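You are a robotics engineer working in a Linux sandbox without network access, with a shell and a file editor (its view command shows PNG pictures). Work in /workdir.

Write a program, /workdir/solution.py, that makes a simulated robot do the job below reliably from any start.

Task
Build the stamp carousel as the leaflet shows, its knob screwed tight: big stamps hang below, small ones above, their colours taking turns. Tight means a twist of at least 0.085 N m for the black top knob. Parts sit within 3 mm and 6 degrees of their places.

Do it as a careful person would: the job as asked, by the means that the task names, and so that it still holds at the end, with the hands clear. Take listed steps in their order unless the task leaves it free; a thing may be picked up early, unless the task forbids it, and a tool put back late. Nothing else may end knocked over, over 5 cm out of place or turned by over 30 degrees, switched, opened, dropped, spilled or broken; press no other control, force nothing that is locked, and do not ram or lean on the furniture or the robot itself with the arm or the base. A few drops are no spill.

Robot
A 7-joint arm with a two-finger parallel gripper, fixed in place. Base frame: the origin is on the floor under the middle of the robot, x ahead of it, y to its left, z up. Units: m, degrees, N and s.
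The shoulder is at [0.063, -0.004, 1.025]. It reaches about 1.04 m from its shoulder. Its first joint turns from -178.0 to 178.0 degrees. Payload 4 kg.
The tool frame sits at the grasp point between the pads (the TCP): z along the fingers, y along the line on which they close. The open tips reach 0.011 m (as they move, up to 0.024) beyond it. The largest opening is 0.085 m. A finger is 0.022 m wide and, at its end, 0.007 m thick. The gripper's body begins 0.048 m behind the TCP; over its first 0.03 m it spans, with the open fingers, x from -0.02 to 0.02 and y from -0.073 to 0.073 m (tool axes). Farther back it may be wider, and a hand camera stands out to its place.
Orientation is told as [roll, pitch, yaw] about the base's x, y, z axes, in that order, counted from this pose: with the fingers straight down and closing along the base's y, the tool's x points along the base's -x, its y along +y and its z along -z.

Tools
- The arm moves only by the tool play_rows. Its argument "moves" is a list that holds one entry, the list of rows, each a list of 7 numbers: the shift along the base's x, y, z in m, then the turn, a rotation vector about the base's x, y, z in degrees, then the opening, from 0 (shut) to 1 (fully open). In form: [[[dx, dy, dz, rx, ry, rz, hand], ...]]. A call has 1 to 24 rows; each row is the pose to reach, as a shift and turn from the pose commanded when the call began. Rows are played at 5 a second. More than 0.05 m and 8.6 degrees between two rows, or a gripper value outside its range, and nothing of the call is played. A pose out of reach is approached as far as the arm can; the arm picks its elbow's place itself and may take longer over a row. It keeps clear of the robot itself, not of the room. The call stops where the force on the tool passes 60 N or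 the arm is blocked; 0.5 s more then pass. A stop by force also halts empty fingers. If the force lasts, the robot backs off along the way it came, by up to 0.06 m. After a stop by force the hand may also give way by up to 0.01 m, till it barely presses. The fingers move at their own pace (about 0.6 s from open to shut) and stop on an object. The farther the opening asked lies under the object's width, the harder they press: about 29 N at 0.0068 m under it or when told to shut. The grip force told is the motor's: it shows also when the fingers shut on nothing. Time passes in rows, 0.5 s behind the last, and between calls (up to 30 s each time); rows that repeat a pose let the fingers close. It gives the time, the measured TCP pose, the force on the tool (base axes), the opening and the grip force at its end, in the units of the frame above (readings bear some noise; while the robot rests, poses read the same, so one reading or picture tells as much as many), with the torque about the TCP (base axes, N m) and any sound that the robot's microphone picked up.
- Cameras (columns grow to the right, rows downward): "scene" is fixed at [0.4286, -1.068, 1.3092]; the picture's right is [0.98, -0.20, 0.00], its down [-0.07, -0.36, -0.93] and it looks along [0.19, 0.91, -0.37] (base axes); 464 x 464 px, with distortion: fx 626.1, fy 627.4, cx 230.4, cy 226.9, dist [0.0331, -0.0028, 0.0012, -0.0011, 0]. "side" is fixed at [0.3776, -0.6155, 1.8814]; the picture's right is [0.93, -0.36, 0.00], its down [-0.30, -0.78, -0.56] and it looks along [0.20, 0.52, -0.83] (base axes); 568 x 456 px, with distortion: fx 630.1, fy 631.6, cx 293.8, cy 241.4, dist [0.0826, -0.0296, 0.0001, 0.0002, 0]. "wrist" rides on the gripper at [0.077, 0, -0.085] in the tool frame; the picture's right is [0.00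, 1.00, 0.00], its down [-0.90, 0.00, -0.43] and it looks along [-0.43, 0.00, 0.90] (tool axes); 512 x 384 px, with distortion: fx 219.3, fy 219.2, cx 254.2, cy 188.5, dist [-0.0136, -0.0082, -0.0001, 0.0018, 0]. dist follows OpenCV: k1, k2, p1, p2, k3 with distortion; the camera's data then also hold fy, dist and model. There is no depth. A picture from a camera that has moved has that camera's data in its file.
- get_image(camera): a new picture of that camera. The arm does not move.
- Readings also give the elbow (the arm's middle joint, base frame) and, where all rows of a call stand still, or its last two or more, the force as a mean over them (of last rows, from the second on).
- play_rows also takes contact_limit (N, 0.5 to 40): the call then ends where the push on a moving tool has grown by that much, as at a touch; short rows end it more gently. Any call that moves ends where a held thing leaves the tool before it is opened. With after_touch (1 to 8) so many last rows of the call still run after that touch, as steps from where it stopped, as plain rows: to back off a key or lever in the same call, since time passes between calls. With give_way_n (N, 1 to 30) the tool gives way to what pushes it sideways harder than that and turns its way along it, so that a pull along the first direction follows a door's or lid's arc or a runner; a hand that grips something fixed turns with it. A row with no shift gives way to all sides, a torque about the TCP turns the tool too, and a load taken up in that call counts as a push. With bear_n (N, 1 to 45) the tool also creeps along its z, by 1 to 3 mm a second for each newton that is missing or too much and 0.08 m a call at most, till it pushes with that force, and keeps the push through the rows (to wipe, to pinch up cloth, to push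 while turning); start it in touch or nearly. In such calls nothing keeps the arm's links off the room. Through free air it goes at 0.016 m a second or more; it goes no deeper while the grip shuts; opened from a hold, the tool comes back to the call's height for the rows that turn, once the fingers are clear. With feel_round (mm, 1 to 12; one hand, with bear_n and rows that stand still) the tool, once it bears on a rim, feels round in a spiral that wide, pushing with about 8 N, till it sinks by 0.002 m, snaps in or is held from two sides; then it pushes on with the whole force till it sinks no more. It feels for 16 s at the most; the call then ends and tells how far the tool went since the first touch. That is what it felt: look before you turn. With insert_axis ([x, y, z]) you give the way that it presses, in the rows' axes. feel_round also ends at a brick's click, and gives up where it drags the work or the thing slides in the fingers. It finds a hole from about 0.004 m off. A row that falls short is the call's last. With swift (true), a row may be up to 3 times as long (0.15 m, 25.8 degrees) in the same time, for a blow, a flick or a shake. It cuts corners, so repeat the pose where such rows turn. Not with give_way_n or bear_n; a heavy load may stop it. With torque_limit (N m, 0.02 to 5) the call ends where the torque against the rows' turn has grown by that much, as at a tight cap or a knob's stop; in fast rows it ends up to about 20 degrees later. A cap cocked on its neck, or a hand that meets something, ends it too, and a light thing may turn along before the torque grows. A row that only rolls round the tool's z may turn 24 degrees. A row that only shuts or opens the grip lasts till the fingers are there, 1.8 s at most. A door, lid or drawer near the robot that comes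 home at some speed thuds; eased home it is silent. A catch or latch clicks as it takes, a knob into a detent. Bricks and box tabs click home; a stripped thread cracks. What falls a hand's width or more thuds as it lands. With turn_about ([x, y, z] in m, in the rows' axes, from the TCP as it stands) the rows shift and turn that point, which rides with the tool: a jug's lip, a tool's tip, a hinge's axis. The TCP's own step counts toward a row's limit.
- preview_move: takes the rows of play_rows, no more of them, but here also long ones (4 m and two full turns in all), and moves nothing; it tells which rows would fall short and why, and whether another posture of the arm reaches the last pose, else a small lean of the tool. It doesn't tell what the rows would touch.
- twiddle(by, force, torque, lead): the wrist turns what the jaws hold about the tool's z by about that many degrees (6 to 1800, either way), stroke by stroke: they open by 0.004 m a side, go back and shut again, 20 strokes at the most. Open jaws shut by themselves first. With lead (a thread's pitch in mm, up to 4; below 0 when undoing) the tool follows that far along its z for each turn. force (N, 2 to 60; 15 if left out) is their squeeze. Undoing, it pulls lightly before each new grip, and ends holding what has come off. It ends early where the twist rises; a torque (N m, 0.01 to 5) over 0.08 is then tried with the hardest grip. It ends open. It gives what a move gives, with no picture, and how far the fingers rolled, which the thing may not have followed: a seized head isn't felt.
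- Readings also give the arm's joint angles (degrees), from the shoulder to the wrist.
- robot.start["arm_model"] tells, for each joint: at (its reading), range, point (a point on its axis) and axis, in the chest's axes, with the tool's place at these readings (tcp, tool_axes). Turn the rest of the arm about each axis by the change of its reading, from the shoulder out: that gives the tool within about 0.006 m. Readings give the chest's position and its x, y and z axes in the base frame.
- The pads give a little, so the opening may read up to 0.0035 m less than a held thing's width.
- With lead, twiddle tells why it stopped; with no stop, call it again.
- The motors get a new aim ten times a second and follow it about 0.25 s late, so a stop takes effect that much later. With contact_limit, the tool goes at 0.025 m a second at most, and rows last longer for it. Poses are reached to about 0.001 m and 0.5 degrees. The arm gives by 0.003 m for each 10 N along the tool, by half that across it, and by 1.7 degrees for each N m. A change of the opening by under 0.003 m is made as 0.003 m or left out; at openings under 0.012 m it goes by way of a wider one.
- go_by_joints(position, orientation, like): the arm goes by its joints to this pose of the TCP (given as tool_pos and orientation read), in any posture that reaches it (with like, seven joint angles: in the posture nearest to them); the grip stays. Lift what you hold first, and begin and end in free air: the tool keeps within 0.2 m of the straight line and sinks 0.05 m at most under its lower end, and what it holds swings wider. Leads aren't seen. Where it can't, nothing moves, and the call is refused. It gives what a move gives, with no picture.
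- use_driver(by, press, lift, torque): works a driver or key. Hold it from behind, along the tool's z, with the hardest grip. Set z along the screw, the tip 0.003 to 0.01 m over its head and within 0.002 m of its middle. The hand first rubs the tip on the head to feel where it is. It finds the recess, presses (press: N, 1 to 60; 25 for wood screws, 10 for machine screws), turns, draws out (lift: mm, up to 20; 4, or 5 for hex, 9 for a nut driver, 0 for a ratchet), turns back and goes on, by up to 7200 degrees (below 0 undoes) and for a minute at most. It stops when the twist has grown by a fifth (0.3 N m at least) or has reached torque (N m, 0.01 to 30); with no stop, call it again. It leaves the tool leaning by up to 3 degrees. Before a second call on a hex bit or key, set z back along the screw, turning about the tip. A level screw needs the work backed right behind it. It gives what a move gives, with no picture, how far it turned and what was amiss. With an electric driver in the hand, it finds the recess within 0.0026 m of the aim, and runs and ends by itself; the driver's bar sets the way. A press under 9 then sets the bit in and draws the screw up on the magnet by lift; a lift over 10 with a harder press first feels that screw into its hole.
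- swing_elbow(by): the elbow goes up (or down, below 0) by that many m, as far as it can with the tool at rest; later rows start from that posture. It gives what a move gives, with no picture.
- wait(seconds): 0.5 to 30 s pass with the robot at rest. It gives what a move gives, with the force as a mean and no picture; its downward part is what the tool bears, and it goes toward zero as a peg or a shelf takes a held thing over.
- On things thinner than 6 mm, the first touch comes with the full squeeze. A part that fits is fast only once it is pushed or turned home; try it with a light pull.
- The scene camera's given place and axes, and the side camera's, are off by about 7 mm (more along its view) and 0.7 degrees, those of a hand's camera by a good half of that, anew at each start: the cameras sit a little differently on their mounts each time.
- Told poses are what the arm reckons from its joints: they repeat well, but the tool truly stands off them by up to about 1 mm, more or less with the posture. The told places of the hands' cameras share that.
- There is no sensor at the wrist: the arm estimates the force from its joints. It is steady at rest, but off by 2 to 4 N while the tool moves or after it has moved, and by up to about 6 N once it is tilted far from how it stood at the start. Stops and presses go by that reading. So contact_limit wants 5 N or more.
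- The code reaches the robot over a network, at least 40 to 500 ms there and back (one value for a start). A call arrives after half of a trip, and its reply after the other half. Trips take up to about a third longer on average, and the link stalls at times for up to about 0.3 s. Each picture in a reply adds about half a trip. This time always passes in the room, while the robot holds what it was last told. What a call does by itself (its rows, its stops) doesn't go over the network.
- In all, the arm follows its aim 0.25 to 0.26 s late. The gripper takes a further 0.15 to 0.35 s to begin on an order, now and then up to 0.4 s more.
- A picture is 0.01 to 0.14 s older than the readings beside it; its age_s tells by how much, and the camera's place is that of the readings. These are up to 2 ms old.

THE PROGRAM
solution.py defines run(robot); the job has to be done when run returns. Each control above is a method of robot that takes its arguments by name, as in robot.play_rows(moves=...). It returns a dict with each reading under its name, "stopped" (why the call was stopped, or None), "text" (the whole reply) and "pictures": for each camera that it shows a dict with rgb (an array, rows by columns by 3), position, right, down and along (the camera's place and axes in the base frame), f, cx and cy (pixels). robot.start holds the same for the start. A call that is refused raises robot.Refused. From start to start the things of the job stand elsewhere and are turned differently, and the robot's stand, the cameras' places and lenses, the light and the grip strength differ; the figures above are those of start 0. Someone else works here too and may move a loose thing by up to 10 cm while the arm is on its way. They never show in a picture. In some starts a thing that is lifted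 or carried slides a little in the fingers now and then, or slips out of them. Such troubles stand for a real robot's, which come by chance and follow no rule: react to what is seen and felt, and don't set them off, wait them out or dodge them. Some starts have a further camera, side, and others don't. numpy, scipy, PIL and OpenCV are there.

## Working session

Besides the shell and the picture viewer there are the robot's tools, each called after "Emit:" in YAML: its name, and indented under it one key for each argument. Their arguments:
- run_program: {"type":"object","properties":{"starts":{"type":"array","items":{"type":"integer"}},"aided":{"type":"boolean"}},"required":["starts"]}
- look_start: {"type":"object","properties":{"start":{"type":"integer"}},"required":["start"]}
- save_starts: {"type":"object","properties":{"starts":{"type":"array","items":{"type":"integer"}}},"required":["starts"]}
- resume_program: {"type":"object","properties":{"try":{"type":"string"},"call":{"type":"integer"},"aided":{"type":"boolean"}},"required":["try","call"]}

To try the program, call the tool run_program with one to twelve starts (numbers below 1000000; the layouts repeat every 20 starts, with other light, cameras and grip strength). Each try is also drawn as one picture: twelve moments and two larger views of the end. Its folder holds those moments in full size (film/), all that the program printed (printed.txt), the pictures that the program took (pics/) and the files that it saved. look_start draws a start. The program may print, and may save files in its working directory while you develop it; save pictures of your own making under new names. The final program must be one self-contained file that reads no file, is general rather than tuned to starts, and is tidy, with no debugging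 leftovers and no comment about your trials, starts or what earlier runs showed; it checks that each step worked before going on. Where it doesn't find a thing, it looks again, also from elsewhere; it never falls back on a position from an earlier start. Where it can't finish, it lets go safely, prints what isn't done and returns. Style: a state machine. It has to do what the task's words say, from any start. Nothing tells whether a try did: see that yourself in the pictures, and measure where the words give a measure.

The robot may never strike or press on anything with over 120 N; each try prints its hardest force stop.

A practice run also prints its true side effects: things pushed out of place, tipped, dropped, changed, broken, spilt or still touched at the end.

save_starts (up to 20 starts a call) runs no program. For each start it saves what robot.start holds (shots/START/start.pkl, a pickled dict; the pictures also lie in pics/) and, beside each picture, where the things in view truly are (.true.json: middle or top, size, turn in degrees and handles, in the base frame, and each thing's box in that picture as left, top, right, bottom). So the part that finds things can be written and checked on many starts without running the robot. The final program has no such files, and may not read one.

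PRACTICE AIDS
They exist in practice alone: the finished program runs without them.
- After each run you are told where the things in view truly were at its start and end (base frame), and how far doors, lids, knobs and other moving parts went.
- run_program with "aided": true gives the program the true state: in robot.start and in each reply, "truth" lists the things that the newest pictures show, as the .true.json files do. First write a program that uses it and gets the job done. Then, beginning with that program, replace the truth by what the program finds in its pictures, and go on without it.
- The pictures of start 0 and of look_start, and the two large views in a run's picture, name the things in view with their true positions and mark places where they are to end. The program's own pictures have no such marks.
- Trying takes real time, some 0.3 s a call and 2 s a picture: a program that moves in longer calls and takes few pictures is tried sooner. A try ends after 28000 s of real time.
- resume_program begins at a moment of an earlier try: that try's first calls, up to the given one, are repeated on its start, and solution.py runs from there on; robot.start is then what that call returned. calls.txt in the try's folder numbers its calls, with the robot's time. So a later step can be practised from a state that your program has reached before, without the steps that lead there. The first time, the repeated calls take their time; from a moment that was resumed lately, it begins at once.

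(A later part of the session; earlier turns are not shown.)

```bash
cd /workdir && ls && cat build.sh && wc -l src/* && cat src/p1_models.py
```

```text
__pycache__
arm2.py
build.sh
cal.pkl
cal0.py
cal_ref.pkl
dev.py
exp1.py
exp2.py
exp3.py
exp4.py
exp5.py
exp6.py
exp7.py
exp8.py
exp9.py
lib0.py
m0.npy
pics
runs
shapefit.py
shots
solution.py
src
start0
t.py
tail_dev.py
util.py
v
#!/bin/bash
cd /workdir
if [ "$1" = final ]; then cat src/p*.py > solution.py; else cat src/p*.py tail_dev.py > solution.py; fi
python -m py_compile solution.py && (python -m pyflakes solution.py 2>/dev/null || true)
  247 src/p1_models.py
  243 src/p2_vision.py
  116 src/p3_search.py
  134 src/p4_arm.py
  455 src/p5_job.py
 1195 total
"""Builds the stamp carousel: sleeves, washers and wheels go over the rod, the stamps are
hung in the wheels' forks, and the knob is screwed tight.

Everything is found with the wrist camera, by fitting outlines of the parts to its pictures.
Lengths are in metres and angles in degrees, in the robot's base frame.
"""
import copy
from dataclasses import dataclass, replace
from enum import Enum, auto
from functools import lru_cache

import cv2
import numpy as np
from scipy.spatial.transform import Rotation

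MM = 0.001
X, Y, UP = np.eye(3)


# ------------------------------------------------------------------------------ frames

def turn(axis, degrees):
    return Rotation.from_rotvec(np.asarray(axis, float) * degrees, degrees=True).as_matrix()


def frame(position, rotation=np.eye(3)):
    result = np.eye(4)
    result[:3, :3], result[:3, 3] = rotation, position
    return result


def carry(pose, points):
    """Takes points from the frame `pose` into the frame around it."""
    return np.asarray(points) @ pose[:3, :3].T + pose[:3, 3]


def twisted(pose, twist, pivot):
    """`pose` after a shift (twist[:3]) and a turn about `pivot` (twist[3:], radians)."""
    rotation = Rotation.from_rotvec(twist[3:]).as_matrix()
    return frame(pivot + twist[:3] - rotation @ pivot, rotation) @ pose


def level(degrees):
    """The level unit vector with that bearing."""
    return np.array([np.cos(np.radians(degrees)), np.sin(np.radians(degrees)), 0.0])


def bearing(vector):
    return float(np.degrees(np.arctan2(vector[1], vector[0])))


def wrap(degrees, period=360.0):
    return (degrees + period / 2) % period - period / 2


def apart(a, b):
    """Distance of two points as seen from above."""
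    return float(np.hypot(a[0] - b[0], a[1] - b[1]))


# ------------------------------------------------------------------------------- parts

PLATE = 4 * MM          # thickness of the wheels' plates


def lathe(*profile):
    """Surface points of a convex round solid, from (height, radius) pairs in mm."""
    ring = np.array([level(a) for a in np.arange(0, 360, 7.5)])
    return np.concatenate([ring * r + UP * z for z, r in profile]) * MM


def fork_rim(flat, slot_end, tip, slot, root_width, tip_width):
    """Points and tangents round the top face of a wheel with six forks (sizes in mm)."""
    middle = flat * level(30)[:2]
    root = middle + (middle[1] - root_width) / level(30)[0] * level(-60)[:2]
    half = [((slot_end, slot - 1), (slot_end, 1)), ((tip - 2, slot), (slot_end + 2, slot)),
            ((tip, tip_width - 1.5), (tip, slot + 1.5)), (root + (2, 0), (tip - 2, tip_width)),
            (middle + level(-60)[:2], root + 1.5 * level(120)[:2])]
    sides = [((b[0], -b[1]), (a[0], -a[1])) for a, b in half] + half
    points, tangents = [], []
    for a, b in np.array(sides, float):
        for share in np.linspace(0, 1, max(2, int(np.linalg.norm(b - a) / 2.5))):
            points.append([*(a + share * (b - a)), PLATE / MM])
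            tangents.append([*(b - a) / np.linalg.norm(b - a), 0])
    forks = [turn(UP, a).T for a in range(0, 360, 60)]
    return (np.concatenate([np.array(points) @ fork for fork in forks]) * MM,
            np.concatenate([np.array(tangents) @ fork for fork in forks]))


@dataclass(frozen=True, eq=False)
class Kind:
    """A kind of part. Its frame has z along its axis and the origin in its underside."""
    name: str
    family: str
    colour: str             # what it is spotted by
    solids: tuple           # (colour, surface points) of the convex pieces that show well
    mark: float             # height of the spot that it is spotted by
    radius: float
    height: float
    grip_height: float = 0.0
    grip_width: float = 0.0
    rim: tuple = ()         # wheels: outline of the plate
    seat: float = 0.0       # wheels: radius at which the stamps hang
    sink: float = 0.0       # stamps: height that is level with the plate's top when hung


def big_stamp(colour):
    head = lathe((38, 5), (42, 9.9), (46, 10.2), (53, 10.3), (56, 9.1), (57.5, 4))
    neck = lathe((14, 4.3), (38, 4.4))
    return Kind(f"big {colour} stamp", "stamp", colour, ((colour, head), (colour, neck)),
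                49 * MM, 13.5 * MM, 58 * MM, 50 * MM, 20.5 * MM, sink=42 * MM)


def small_stamp(colour):
    head = lathe((31, 4), (34.2, 7.9), (37.5, 8.2), (43, 8.3), (45.8, 7.2), (47.5, 3.2))
    neck = lathe((11, 3.6), (31, 3.9))
    return Kind(f"small {colour} stamp", "stamp", colour, ((colour, head), (colour, neck)),
                40 * MM, 9.5 * MM, 48 * MM, 42.5 * MM, 16.6 * MM, sink=34 * MM)


BORE = 4.2      # radius of the holes, in mm
FOOT = Kind("foot", "foot", "black", (("black", lathe((0, 61.7), (7, 62.2))),),
            4 * MM, 62 * MM, 16 * MM)
SLEEVE = Kind("sleeve", "sleeve", "black", (("black", lathe((56, BORE))),),
              56 * MM, 6.8 * MM, 56 * MM, 46 * MM, 13.3 * MM)
WASHER = Kind("washer", "washer", "white", (("white", lathe((3, 11))),),
              3 * MM, 11 * MM, 3 * MM, 1.5 * MM, 21.4 * MM)
SHADED_WASHER = replace(WASHER, solids=(("any", lathe((3, 11))), ("any", lathe((1.5, BORE)))))
KNOB = Kind("knob", "knob", "black",
            (("black", lathe((0, 11.8), (12, 12.7), (16.7, 12.2), (18.7, 11.2), (21, 3))),),
            10 * MM, 13 * MM, 21 * MM, 13 * MM, 25.8 * MM)
BIG_WHEEL = Kind("big wheel", "wheel", "grey", (),
                 4 * MM, 75 * MM, 24 * MM, 19 * MM, 19.1 * MM,
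                 rim=fork_rim(50.5, 50.1, 73.5, 5.5, 14, 13.1), seat=58 * MM)
SMALL_WHEEL = Kind("small wheel", "wheel", "grey", (),
                   4 * MM, 57.5 * MM, 24 * MM, 19 * MM, 19.1 * MM,
                   rim=fork_rim(36.8, 34.7, 55.3, 5, 13.5, 12.6), seat=40 * MM)
RED, BLUE = big_stamp("red"), big_stamp("blue")
GREEN, YELLOW = small_stamp("green"), small_stamp("yellow")

PEG = 9 * MM            # the washers wait on pegs of this height
ROD_TOP = 193 * MM      # above the board
ROD_RADIUS = 4 * MM


@dataclass(eq=False)
class Part:
    kind: Kind
    pose: np.ndarray
    support: float = 1.0    # share of its outline in view that the pictures confirmed
    in_view: int = 0        # points of its outline that were in view

    @property
    def position(self):
        return self.pose[:3, 3]

    @property
    def axis(self):
        return self.pose[:3, 2]

    @property
    def yaw(self):
        return bearing(self.pose[:3, 0])

    def point(self, height):
        return self.position + self.axis * height

    def bulk(self):
        """Points round the cylinder that the part fits into."""
        radius, height = self.kind.radius / MM, self.kind.height / MM
        return carry(self.pose, lathe((0, radius), (height, radius), (0, radius / 2), (0, 0)))

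    def columns(self):
        """The part as upright cylinders to keep clear of: (x, y, radius, top)."""
        kind = self.kind
        if kind.rim:
            return [(*self.position[:2], kind.radius, self.point(PLATE + 3 * MM)[2]),
                    (*self.position[:2], 10 * MM, self.point(kind.height)[2])]
        rise = kind.radius * np.hypot(*self.axis[:2])
        return [(*self.point(height)[:2], kind.radius, self.point(height)[2] + rise)
                for height in np.linspace(kind.height, 0, 1 if self.axis[2] > 0.98 else 4)]


# -------------------------------------------------------------------------------- hand

FINGERS_DOWN = np.diag([-1.0, 1.0, -1.0])
FULL_OPENING = 85 * MM
CAMERA_PLACE = np.array([77.0, 0.0, -85.0]) * MM


def hand_rotation(heading, tilt):
    """The fingers lean by `tilt` toward `heading`, with the camera on that side."""
    return turn(UP, heading) @ turn(Y, -tilt) @ turn(UP, 180) @ FINGERS_DOWN


def prism(x_range, outline):
    """Corners of a convex piece of the hand: an outline in (y, z) drawn along x, in mm."""
    return np.array([[(x, y, z) for y, z in outline] for x in x_range], float) * MM


def block(x_range, half_width, z_range):
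    (low, high), w = z_range, half_width
    return prism(x_range, [(-w, low), (w, low), (w, high), (-w, high)])


@lru_cache(maxsize=None)
def hand_pieces(opening_mm):
    """The hand as convex pieces in the tool frame; the first six are the fingers."""
    pad = opening_mm / 2
    swing = np.arcsin((pad - 5.5) / 57.5)
    joint = -77.5 + 57.5 * np.cos(swing)
    tip = joint + 44.5
    knee_y, knee_z = 30.6 + 31.7 * np.sin(swing + 1.0), -83.5 + 31.7 * np.cos(swing + 1.0)
    finger = [
        prism((-11, 11), [(pad, tip), (pad + 7.5, tip), (pad + 10, tip - 38), (pad, tip - 38)]),
        prism((-14, 14), [(pad + 2, tip - 36), (pad + 14, tip - 36), (pad + 31, joint - 3),
                          (knee_y + 7, knee_z), (knee_y, knee_z - 8), (25, -92)]),
        prism((-19.5, 19.5), [(pad + 1.5, joint + 4), (pad + 13, joint + 4), (20, -80), (7, -80)])]
    return finger + [piece * (1, -1, 1) for piece in finger] + [
        block((-22, 22), 38, (-85, -53)),           # palm
        block((-38, 38), 40, (-140, -88)),          # body
        block((-46, 46), 46, (-330, -140)),         # wrist
        block((-57, -32), 22, (-120, -83)),         # box behind the palm
        block((38, 98), 20, (-118, -82)),           # camera and its stalk
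        block((37, 80), 46, (-162, -140))]          # housing above the camera


@lru_cache(maxsize=None)
def hand_points(opening_mm, with_fingers=True):
    """Points all over the hand, in the tool frame."""
    spacing, points = 7 * MM, []
    for near, far in hand_pieces(opening_mm)[0 if with_fingers else 6:]:
        rim = np.concatenate([np.linspace(a, b, int(np.linalg.norm(b - a) / spacing) + 2)[1:]
                              for a, b in zip(near, np.roll(near, -1, axis=0))])
        middle, depth = rim.mean(axis=0), far[0] - near[0]
        face = np.concatenate([middle + (rim[::2] - middle) * share for share in (0.2, 0.45, 0.7)])
        points += [rim + depth * share for share in np.linspace(0, 1, int(depth[0] / spacing) + 2)]
        points += [face, face + depth]
    return np.concatenate(points)


def clearance(points, columns):
    """The least gap between some points and upright cylinders (x, y, radius, top)."""
    columns = np.array(columns)
    points = points[points[:, 2] < columns[:, 3].max() + 30 * MM]
    aside = np.hypot(points[:, :1] - columns[:, 0], points[:, 1:2] - columns[:, 1]) - columns[:, 2]
    return float(np.maximum(aside, points[:, 2:] - columns[:, 3]).min(initial=30 * MM))
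```

```bash
cd /workdir && cat src/p2_vision.py src/p3_search.py
```

```text
# ---------------------------------------------------------------------------- pictures

# Colours are taken relative to the board's. Each mix of them falls by about 1 from a thing of
# that colour to the board. An edge of the colour "any" is a change of colour either way.
COLOUR_MIXES = {
    "red": (1.2, -1.3, -0.4), "blue": (-1.0, -0.4, 0.9), "green": (-1.5, 1.4, -0.4),
    "yellow": (0.4, 0.5, -1.4), "grey": (-0.7, 0.0, 2.0), "white": (0.0, 0.0, 1.0),
    "black": (-0.6, -0.5, -0.3), "any": ((0.6, -2.5), (0.6, 0.0), (0.6, 2.5))}
# Shading makes rounded things look this many pixels slimmer than they are.
EDGE_LOSS = {"red": 0.3, "blue": 0.3, "green": 0.3, "yellow": 0.3, "black": 0.2}


def board_colour(rgb, tint=None):
    """The board's colour in a picture; `tint` is its colour in an earlier one."""
    pixels = rgb[::4, ::4].reshape(-1, 3).astype(np.float32) + 1
    brightness = pixels.mean(axis=1)
    if tint is None:
        pixels = pixels[brightness > 0.6 * np.percentile(brightness, 80)]
        warmth = pixels[:, 0] / pixels[:, 2]
        return np.median(pixels[warmth > np.median(warmth)], axis=0)
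    ratio = pixels / tint
    gain = ratio.mean(axis=1)
    alike = (np.ptp(ratio, axis=1) < 0.12 * gain) & (gain > 0.5)
    return tint * (np.percentile(gain[alike], 60) if alike.sum() > 200 else 1.0)


class View:
    """A picture of the wrist camera, with the pose it was taken from."""

    def __init__(self, picture, reading, tint, mount, drift):
        self.focus = np.array([picture["f"], picture.get("fy", picture["f"])])
        self.centre = np.array([picture["cx"], picture["cy"]])
        self.distortion = np.array(picture.get("dist", np.zeros(5)), float)
        axes = np.array([picture["right"], picture["down"], picture["along"]]).T
        self.told = frame(picture["position"], Rotation.from_matrix(axes).as_matrix())
        self.tint = board_colour(picture["rgb"], tint)
        self.rgb = cv2.GaussianBlur(picture["rgb"].astype(np.float32), (0, 0), 0.6) / self.tint
        self.opening = reading["grip_width"]
        self.told_tool = np.array(reading["tool_pos"])
        self.correct(mount, drift)
        self.hidden = self.finger_mask()

    def correct(self, mount, drift):
        """Applies the calibration: how the camera sits off its told place."""
        told = frame(-drift) @ self.told
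        self.pose = told @ mount
        self.inverse = np.linalg.inv(self.pose)
        self.tool = told @ np.linalg.inv(CAMERA_IN_TOOL)

    def finger_mask(self):
        mask = np.zeros(self.rgb.shape[:2], np.uint8)
        for piece in hand_pieces(round(self.opening / MM))[:7]:
            corners = carry(self.tool, piece.reshape(-1, 3))
            inside = (corners[:, None] + np.linspace(0, 1, 5)[:, None, None, None]
                      * (corners[None] - corners[:, None])).reshape(-1, 3)
            pixels = self.project(inside)
            pixels = pixels[np.abs(pixels - self.centre).max(axis=1) < 500]
            if len(pixels) > 2:
                cv2.fillConvexPoly(mask, cv2.convexHull(pixels.round().astype(np.int32)), 1)
        return cv2.dilate(mask, np.ones((5, 5), np.uint8))

    def without(self, mask):
        """The same picture with some more of it set aside."""
        view = copy.copy(self)
        view.hidden = self.hidden | cv2.dilate(mask, np.ones((5, 5), np.uint8))
        return view

    def behind(self, part):
        """The same picture without what a part covers."""
        hull = cv2.convexHull(self.project(part.bulk()).round().astype(np.int32))
        return self.without(cv2.fillConvexPoly(np.zeros_like(self.hidden), hull, 1))

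    def project(self, points):
        """Pixels of points; those far outside the field of view land far off the picture."""
        local = carry(self.inverse, points)
        flat = local[..., :2] / np.maximum(local[..., 2:], 1e-3)
        x, y = flat[..., 0], flat[..., 1]
        r2 = np.minimum(x * x + y * y, 3.0)
        k1, k2, p1, p2, k3 = self.distortion
        radial = 1 + r2 * (k1 + r2 * (k2 + r2 * k3))
        near_x, near_y = np.clip(x, -2, 2), np.clip(y, -2, 2)
        bent = np.stack([x * radial + 2 * p1 * near_x * near_y + p2 * (r2 + 2 * near_x ** 2),
                         y * radial + 2 * p2 * near_x * near_y + p1 * (r2 + 2 * near_y ** 2)], -1)
        return bent * self.focus + self.centre

    def at_height(self, pixel, z):
        """The point of height z that a pixel shows, or None."""
        matrix = np.array([[self.focus[0], 0, self.centre[0]],
                           [0, self.focus[1], self.centre[1]], [0, 0, 1]])
        flat = cv2.undistortPoints(np.array([[pixel]], float), matrix, self.distortion)[0, 0]
        ray, origin = self.pose[:3, :3] @ (*flat, 1), self.pose[:3, 3]
        if ray[2] > -0.3 or origin[2] < z:
            return None
        return origin + ray * (z - origin[2]) / ray[2]

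    def scale(self, point):
        """Pixels to the metre at a point."""
        return self.focus[0] / max(carry(self.inverse, point)[2], 0.02)

    def shows(self, pixels):
        rows, columns = self.hidden.shape
        u, v = np.clip(pixels, -1, (columns, rows)).round().astype(int).T
        inside = (u > 2) & (u < columns - 3) & (v > 2) & (v < rows - 3)
        return inside & (self.hidden[v % rows, u % columns] == 0)

    def fall(self, colour, inner, outer):
        """How much a colour falls from the pixels `inner` to the pixels `outer`."""
        a, b = (cv2.remap(self.rgb, pixels.astype(np.float32), None, cv2.INTER_LINEAR,
                          borderMode=cv2.BORDER_REPLICATE) for pixels in (inner, outer))
        change = (a - b) @ np.array(COLOUR_MIXES[colour])
        return np.linalg.norm(change, axis=-1) if colour == "any" else change

    def mask(self, colour):
        red, green, blue = cv2.split(self.rgb + 0.03)
        light = (red + green + blue) / 3
        found = {
            "red": lambda: (red > 1.55 * green) & (red > 0.4),
            "blue": lambda: (blue > 2.0 * red) & (blue > 0.5),
            "green": lambda: (green > 1.5 * red) & (green > blue) & (green > 0.3),
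            "yellow": lambda: (green > 1.75 * blue) & (red < 1.4 * green) & (green > 0.4),
            "grey": lambda: (blue > 1.25 * red) & (blue < 1.9 * red) & (light > 0.6),
            "white": lambda: (blue > 1.12 * red) & (light > 1.25),
            "wood": lambda: (blue > 0.7 * red) & (blue < 1.13 * red) & (light > 0.5),
            "black": lambda: light < 0.45}[colour]()
        return (found & (self.hidden == 0)).astype(np.uint8)


CAMERA_IN_TOOL = frame(CAMERA_PLACE, turn(Y, -25.5) @ turn(UP, 90))


# ---------------------------------------------------------------------- fitting outlines

def silhouette(view, points):
    """Evenly spaced points of a convex solid's silhouette, and its corners in the picture."""
    pixels = view.project(points)
    corners = cv2.convexHull(pixels.astype(np.float32), returnPoints=False)[:, 0]
    loop = np.append(corners, corners[0])
    run = np.append(0, np.cumsum(np.linalg.norm(np.diff(pixels[loop], axis=0), axis=1)))
    stops = np.linspace(0, run[-1], int(np.clip(run[-1] / 2, 12, 120)), endpoint=False)
    outline = np.stack([np.interp(stops, run, axis) for axis in points[loop].T], axis=1)
    return outline, pixels[corners].astype(np.float32)


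def outlines(view, part):
    """The visible outline of a part, piece by piece: (colour, points, pixels, normals)."""
    pieces = []
    solids = [(colour, *silhouette(view, carry(part.pose, points)))
              for colour, points in part.kind.solids]
    for colour, points, own in solids:
        pixels = view.project(points)
        free = np.array([colour == "any" or all(
            cv2.pointPolygonTest(hull, tuple(pixel), True) < -1.5
            for _, _, hull in solids if hull is not own) for pixel in pixels])
        along = np.roll(pixels, -1, axis=0) - np.roll(pixels, 1, axis=0)
        pieces.append((colour, points[free], pixels[free], along[free]))
    if part.kind.rim:
        points, tangents = part.kind.rim
        pixels = view.project(carry(part.pose, points))
        along = view.project(carry(part.pose, points + tangents * MM)) - pixels
        pieces.append((part.kind.colour, carry(part.pose, points), pixels, along))
    result = []
    for colour, points, pixels, along in pieces:
        normals = along[:, ::-1] * (1, -1) / (np.linalg.norm(along, axis=1)[:, None] + 1e-9)
        seen = view.shows(pixels)
        if seen.any():
            result.append((colour, points[seen], pixels[seen], normals[seen]))
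    return result


@dataclass
class Edges:
    """Edges found across an outline."""
    points: np.ndarray      # the outline's points that have one
    gains: np.ndarray       # pixels that each moves across the outline per metre of shift
    offsets: np.ndarray     # pixels from each to its edge
    sought: int             # points of the outline that were in view

    def rows(self, pivot):
        """How the offsets answer a twist about `pivot`."""
        return np.hstack([self.gains, np.cross(self.points - pivot, self.gains)])


def find_edges(view, part, reach):
    steps = np.arange(-reach - 1.5, reach + 1.6, 0.5)
    found, sought = [(np.zeros((0, 3)), np.zeros((0, 3)), np.zeros(0))], 0
    for colour, points, pixels, normals in outlines(view, part):
        lines = pixels[:, None] + steps[:, None] * normals[:, None]
        fall, places = view.fall(colour, lines[:, :-4], lines[:, 4:]), steps[2:-2]
        peak = (fall[:, 1:-1] >= fall[:, :-2]) & (fall[:, 1:-1] > fall[:, 2:])
        merit = peak * np.minimum(fall[:, 1:-1], 0.6) * np.exp(-0.5 * (places[1:-1] / reach) ** 2)
        row, best = np.arange(len(points)), merit.argmax(axis=1) + 1
        before, top, after = (fall[row, best + k] for k in (-1, 0, 1))
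        offsets = places[best] + 0.25 * (before - after) / np.minimum(before - 2 * top + after, -1e-6)
        good = (merit.max(axis=1) > 0) & (top > 0.12) & view.shows(pixels + offsets[:, None] * normals)
        gains = np.stack([((view.project(points + 1e-4 * axis) - pixels) * normals).sum(axis=1)
                          for axis in (X, Y, UP)], axis=1) / 1e-4
        found.append((points[good], gains[good], offsets[good] + EDGE_LOSS.get(colour, 0)))
        sought += len(points)
    return Edges(*(np.concatenate(column) for column in zip(*found)), sought)


def solve(rows, offsets, so_far, tolerance):
    """A robust least-squares step for unknowns whose likely size is 1."""
    step = np.zeros(rows.shape[1])
    for _ in range(5):
        weights = 2 / (1 + ((offsets - rows @ step) / tolerance) ** 2)
        step = np.linalg.solve(rows.T @ (rows * weights[:, None]) + np.eye(len(step)),
                               rows.T @ (weights * offsets) - so_far)
    return step


def shifts(size, *directions):
    return [np.append(size * direction, np.zeros(3)) for direction in directions]


def turns(degrees, *axes):
    return [np.append(np.zeros(3), np.radians(degrees) * axis) for axis in axes]


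def fit(part, views, freedom, reach=6):
    """Moves a part, by the twists in `freedom`, till its outline lies on the pictures' edges."""
    freedom = np.array(freedom).T
    moved, so_far = Part(part.kind, part.pose), np.zeros(freedom.shape[1])
    for pixels in (reach, reach, max(reach / 2, 2), 2, 2):
        pivot = moved.point(part.kind.grip_height)
        edges = [find_edges(view, moved, pixels) for view in views]
        rows = np.concatenate([e.rows(pivot) for e in edges]) @ freedom
        offsets = np.concatenate([e.offsets for e in edges])
        step = solve(rows, offsets, so_far, pixels / 3)
        so_far += step
        moved.pose = twisted(moved.pose, freedom @ step, pivot)
    moved.in_view = sum(e.sought for e in edges)
    moved.support = np.sum(np.abs(offsets - rows @ step) < 1.0) / max(moved.in_view, 12)
    return moved


def contrast(view, part):
    """How well a part's outline matches the picture just where it is."""
    falls = [view.fall(colour, (pixels - 1.5 * normals)[None], (pixels + 1.5 * normals)[None])[0]
             for colour, _, pixels, normals in outlines(view, part)]
    return float(np.clip(np.concatenate(falls), -0.4, 0.4).mean()) if falls else 0.0


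# ------------------------------------------------------------- finding parts, calibrating

ON_TABLE = shifts(10 * MM, X, Y)
SPINNING = turns(10, UP)
SURE = 0.55     # share of an outline that the pictures have to confirm


def table_freedom(kind):
    return ON_TABLE + (SPINNING if kind.rim else [])


def best_yaw(part, view):
    """A wheel turned to the angle at which its forks match the picture."""
    trials = [Part(part.kind, part.pose @ frame(np.zeros(3), turn(UP, angle)))
              for angle in range(-30, 30, 3)]
    return max(trials, key=lambda trial: contrast(view, trial))


def spots(view, kind, z):
    """Points of height z at which the picture has a blob of a part's colour and size, with
    bare wood round it."""
    inner = 0.9 * kind.seat if kind.rim else np.abs(kind.solids[0][1][:, 0]).max()
    mask, wood = view.mask(kind.colour), view.mask("wood")
    if kind.family != "sleeve":
        _, labels, stats, _ = cv2.connectedComponentsWithStats(1 - mask, connectivity=4)
        widest = 1.2 * inner * view.focus[0] / max(view.pose[2, 3] - z, 0.05)
        mask |= (stats[:, cv2.CC_STAT_AREA] < widest ** 2)[labels]
    depth = cv2.GaussianBlur(cv2.distanceTransform(mask, cv2.DIST_L2, 5), (0, 0), 1.0)
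    peaks = (depth >= cv2.dilate(depth, np.ones((7, 7), np.uint8))) & (depth > 0.7)
    points = []
    for v, u in sorted(np.argwhere(peaks), key=lambda pixel: -depth[tuple(pixel)]):
        point = view.at_height((u, v), z)
        if point is None or any(apart(point, other) < inner for other in points):
            continue
        if not 0.5 < (depth[v, u] + 0.7) / (inner * view.scale(point)) < 1.6:
            continue
        ring = view.project(point + lathe((0, kind.radius / MM + 7)))
        columns, rows = ring[view.shows(ring)].round().astype(int).T
        if wood[rows, columns].sum() > 0.3 * max(len(rows), 12):
            points.append(point)
    return points


def standing_guesses(view, kind, floor):
    """Parts of a kind that seem to stand upright at the height `floor`."""
    for point in spots(view, kind, floor + kind.mark):
        part = Part(kind, frame(point - UP * kind.mark))
        yield best_yaw(part, view) if kind.rim else part


def search(views, kind, floors):
    """The upright parts of a kind that the pictures agree on, the surest first."""
    found = []
    for view in views:
        for floor in floors:
            for guess in standing_guesses(view, kind, floor):
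                if any(np.linalg.norm(guess.position - part.position) < 4 * MM for part in found):
                    continue
                part = fit(guess, [view], table_freedom(kind))
                if part.support > SURE:
                    found.append(fit(part, views, table_freedom(kind), 4))
    distinct = []
    for part in sorted(found, key=lambda part: -part.support):
        if part.support > SURE and all(apart(part.position, other.position) > 1.5 * kind.radius
                                       for other in distinct):
            distinct.append(part)
    return distinct


def find_foot(view):
    """The foot, at the height that its size in the picture tells; or None."""
    camera = view.pose[2, 3]
    feet = [fit(guess, [view], shifts(30 * MM, X, Y, UP), 8)
            for floor in camera - np.geomspace(0.22, 0.6, 9)
            for guess in standing_guesses(view, FOOT, floor)]
    feet = [foot for foot in feet if foot.support > 0.7 and foot.in_view > 50]
    return max(feet, key=lambda foot: foot.support * foot.in_view, default=None)


def calibrate(views, parts, board, mount=np.eye(4)):
    """Finds how the camera sits on the hand and how high the board lies, from pictures of the
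    same parts taken from several sides. Returns the mount, the drift and the board's height."""
    drift = np.mean([(view.told @ np.linalg.inv(CAMERA_IN_TOOL))[:3, 3] - view.told_tool
                     for view in views], axis=0)
    mount_size = np.repeat([5 * MM, np.radians(0.6)], 3)
    wobble_size = np.repeat([0.3 * MM, np.radians(0.03)], 3)
    part_size = np.array([10 * MM, 10 * MM, 0.2 * MM, 0, 0, 0.1])
    first_part, first_view = 7, 7 + 6 * len(parts)
    so_far = np.zeros(first_view + 6 * len(views))
    for reach in (8, 8, 5, 3, 2, 2):
        rows, offsets = [], []
        for i, view in enumerate(views):
            view.correct(mount, drift)
            axes, origin = view.pose[:3, :3], view.pose[:3, 3]
            for k, part in enumerate(parts):
                edges = find_edges(view, part, reach)
                camera = -edges.rows(origin) @ np.kron(np.eye(2), axes)
                row = np.zeros((len(camera), len(so_far)))
                row[:, :6] = camera * mount_size
                row[:, 6] = edges.gains[:, 2] * 10 * MM
                row[:, first_part + 6 * k:][:, :6] = edges.rows(part.position) * part_size
                row[:, first_view + 6 * i:][:, :6] = camera * wobble_size
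                rows.append(row)
                offsets.append(edges.offsets)
        step = solve(np.concatenate(rows), np.concatenate(offsets), so_far, reach / 3)
        so_far[:first_view] += step[:first_view]
        mount = mount @ twisted(np.eye(4), step[:6] * mount_size, np.zeros(3))
        board += step[6] * 10 * MM
        for k, part in enumerate(parts):
            twist = step[first_part + 6 * k:][:6] * part_size + np.append(UP * step[6] * 10 * MM, [0] * 3)
            part.pose = twisted(part.pose, twist, part.position)
    for view in views:
        view.correct(mount, drift)
    return mount, drift, board
```

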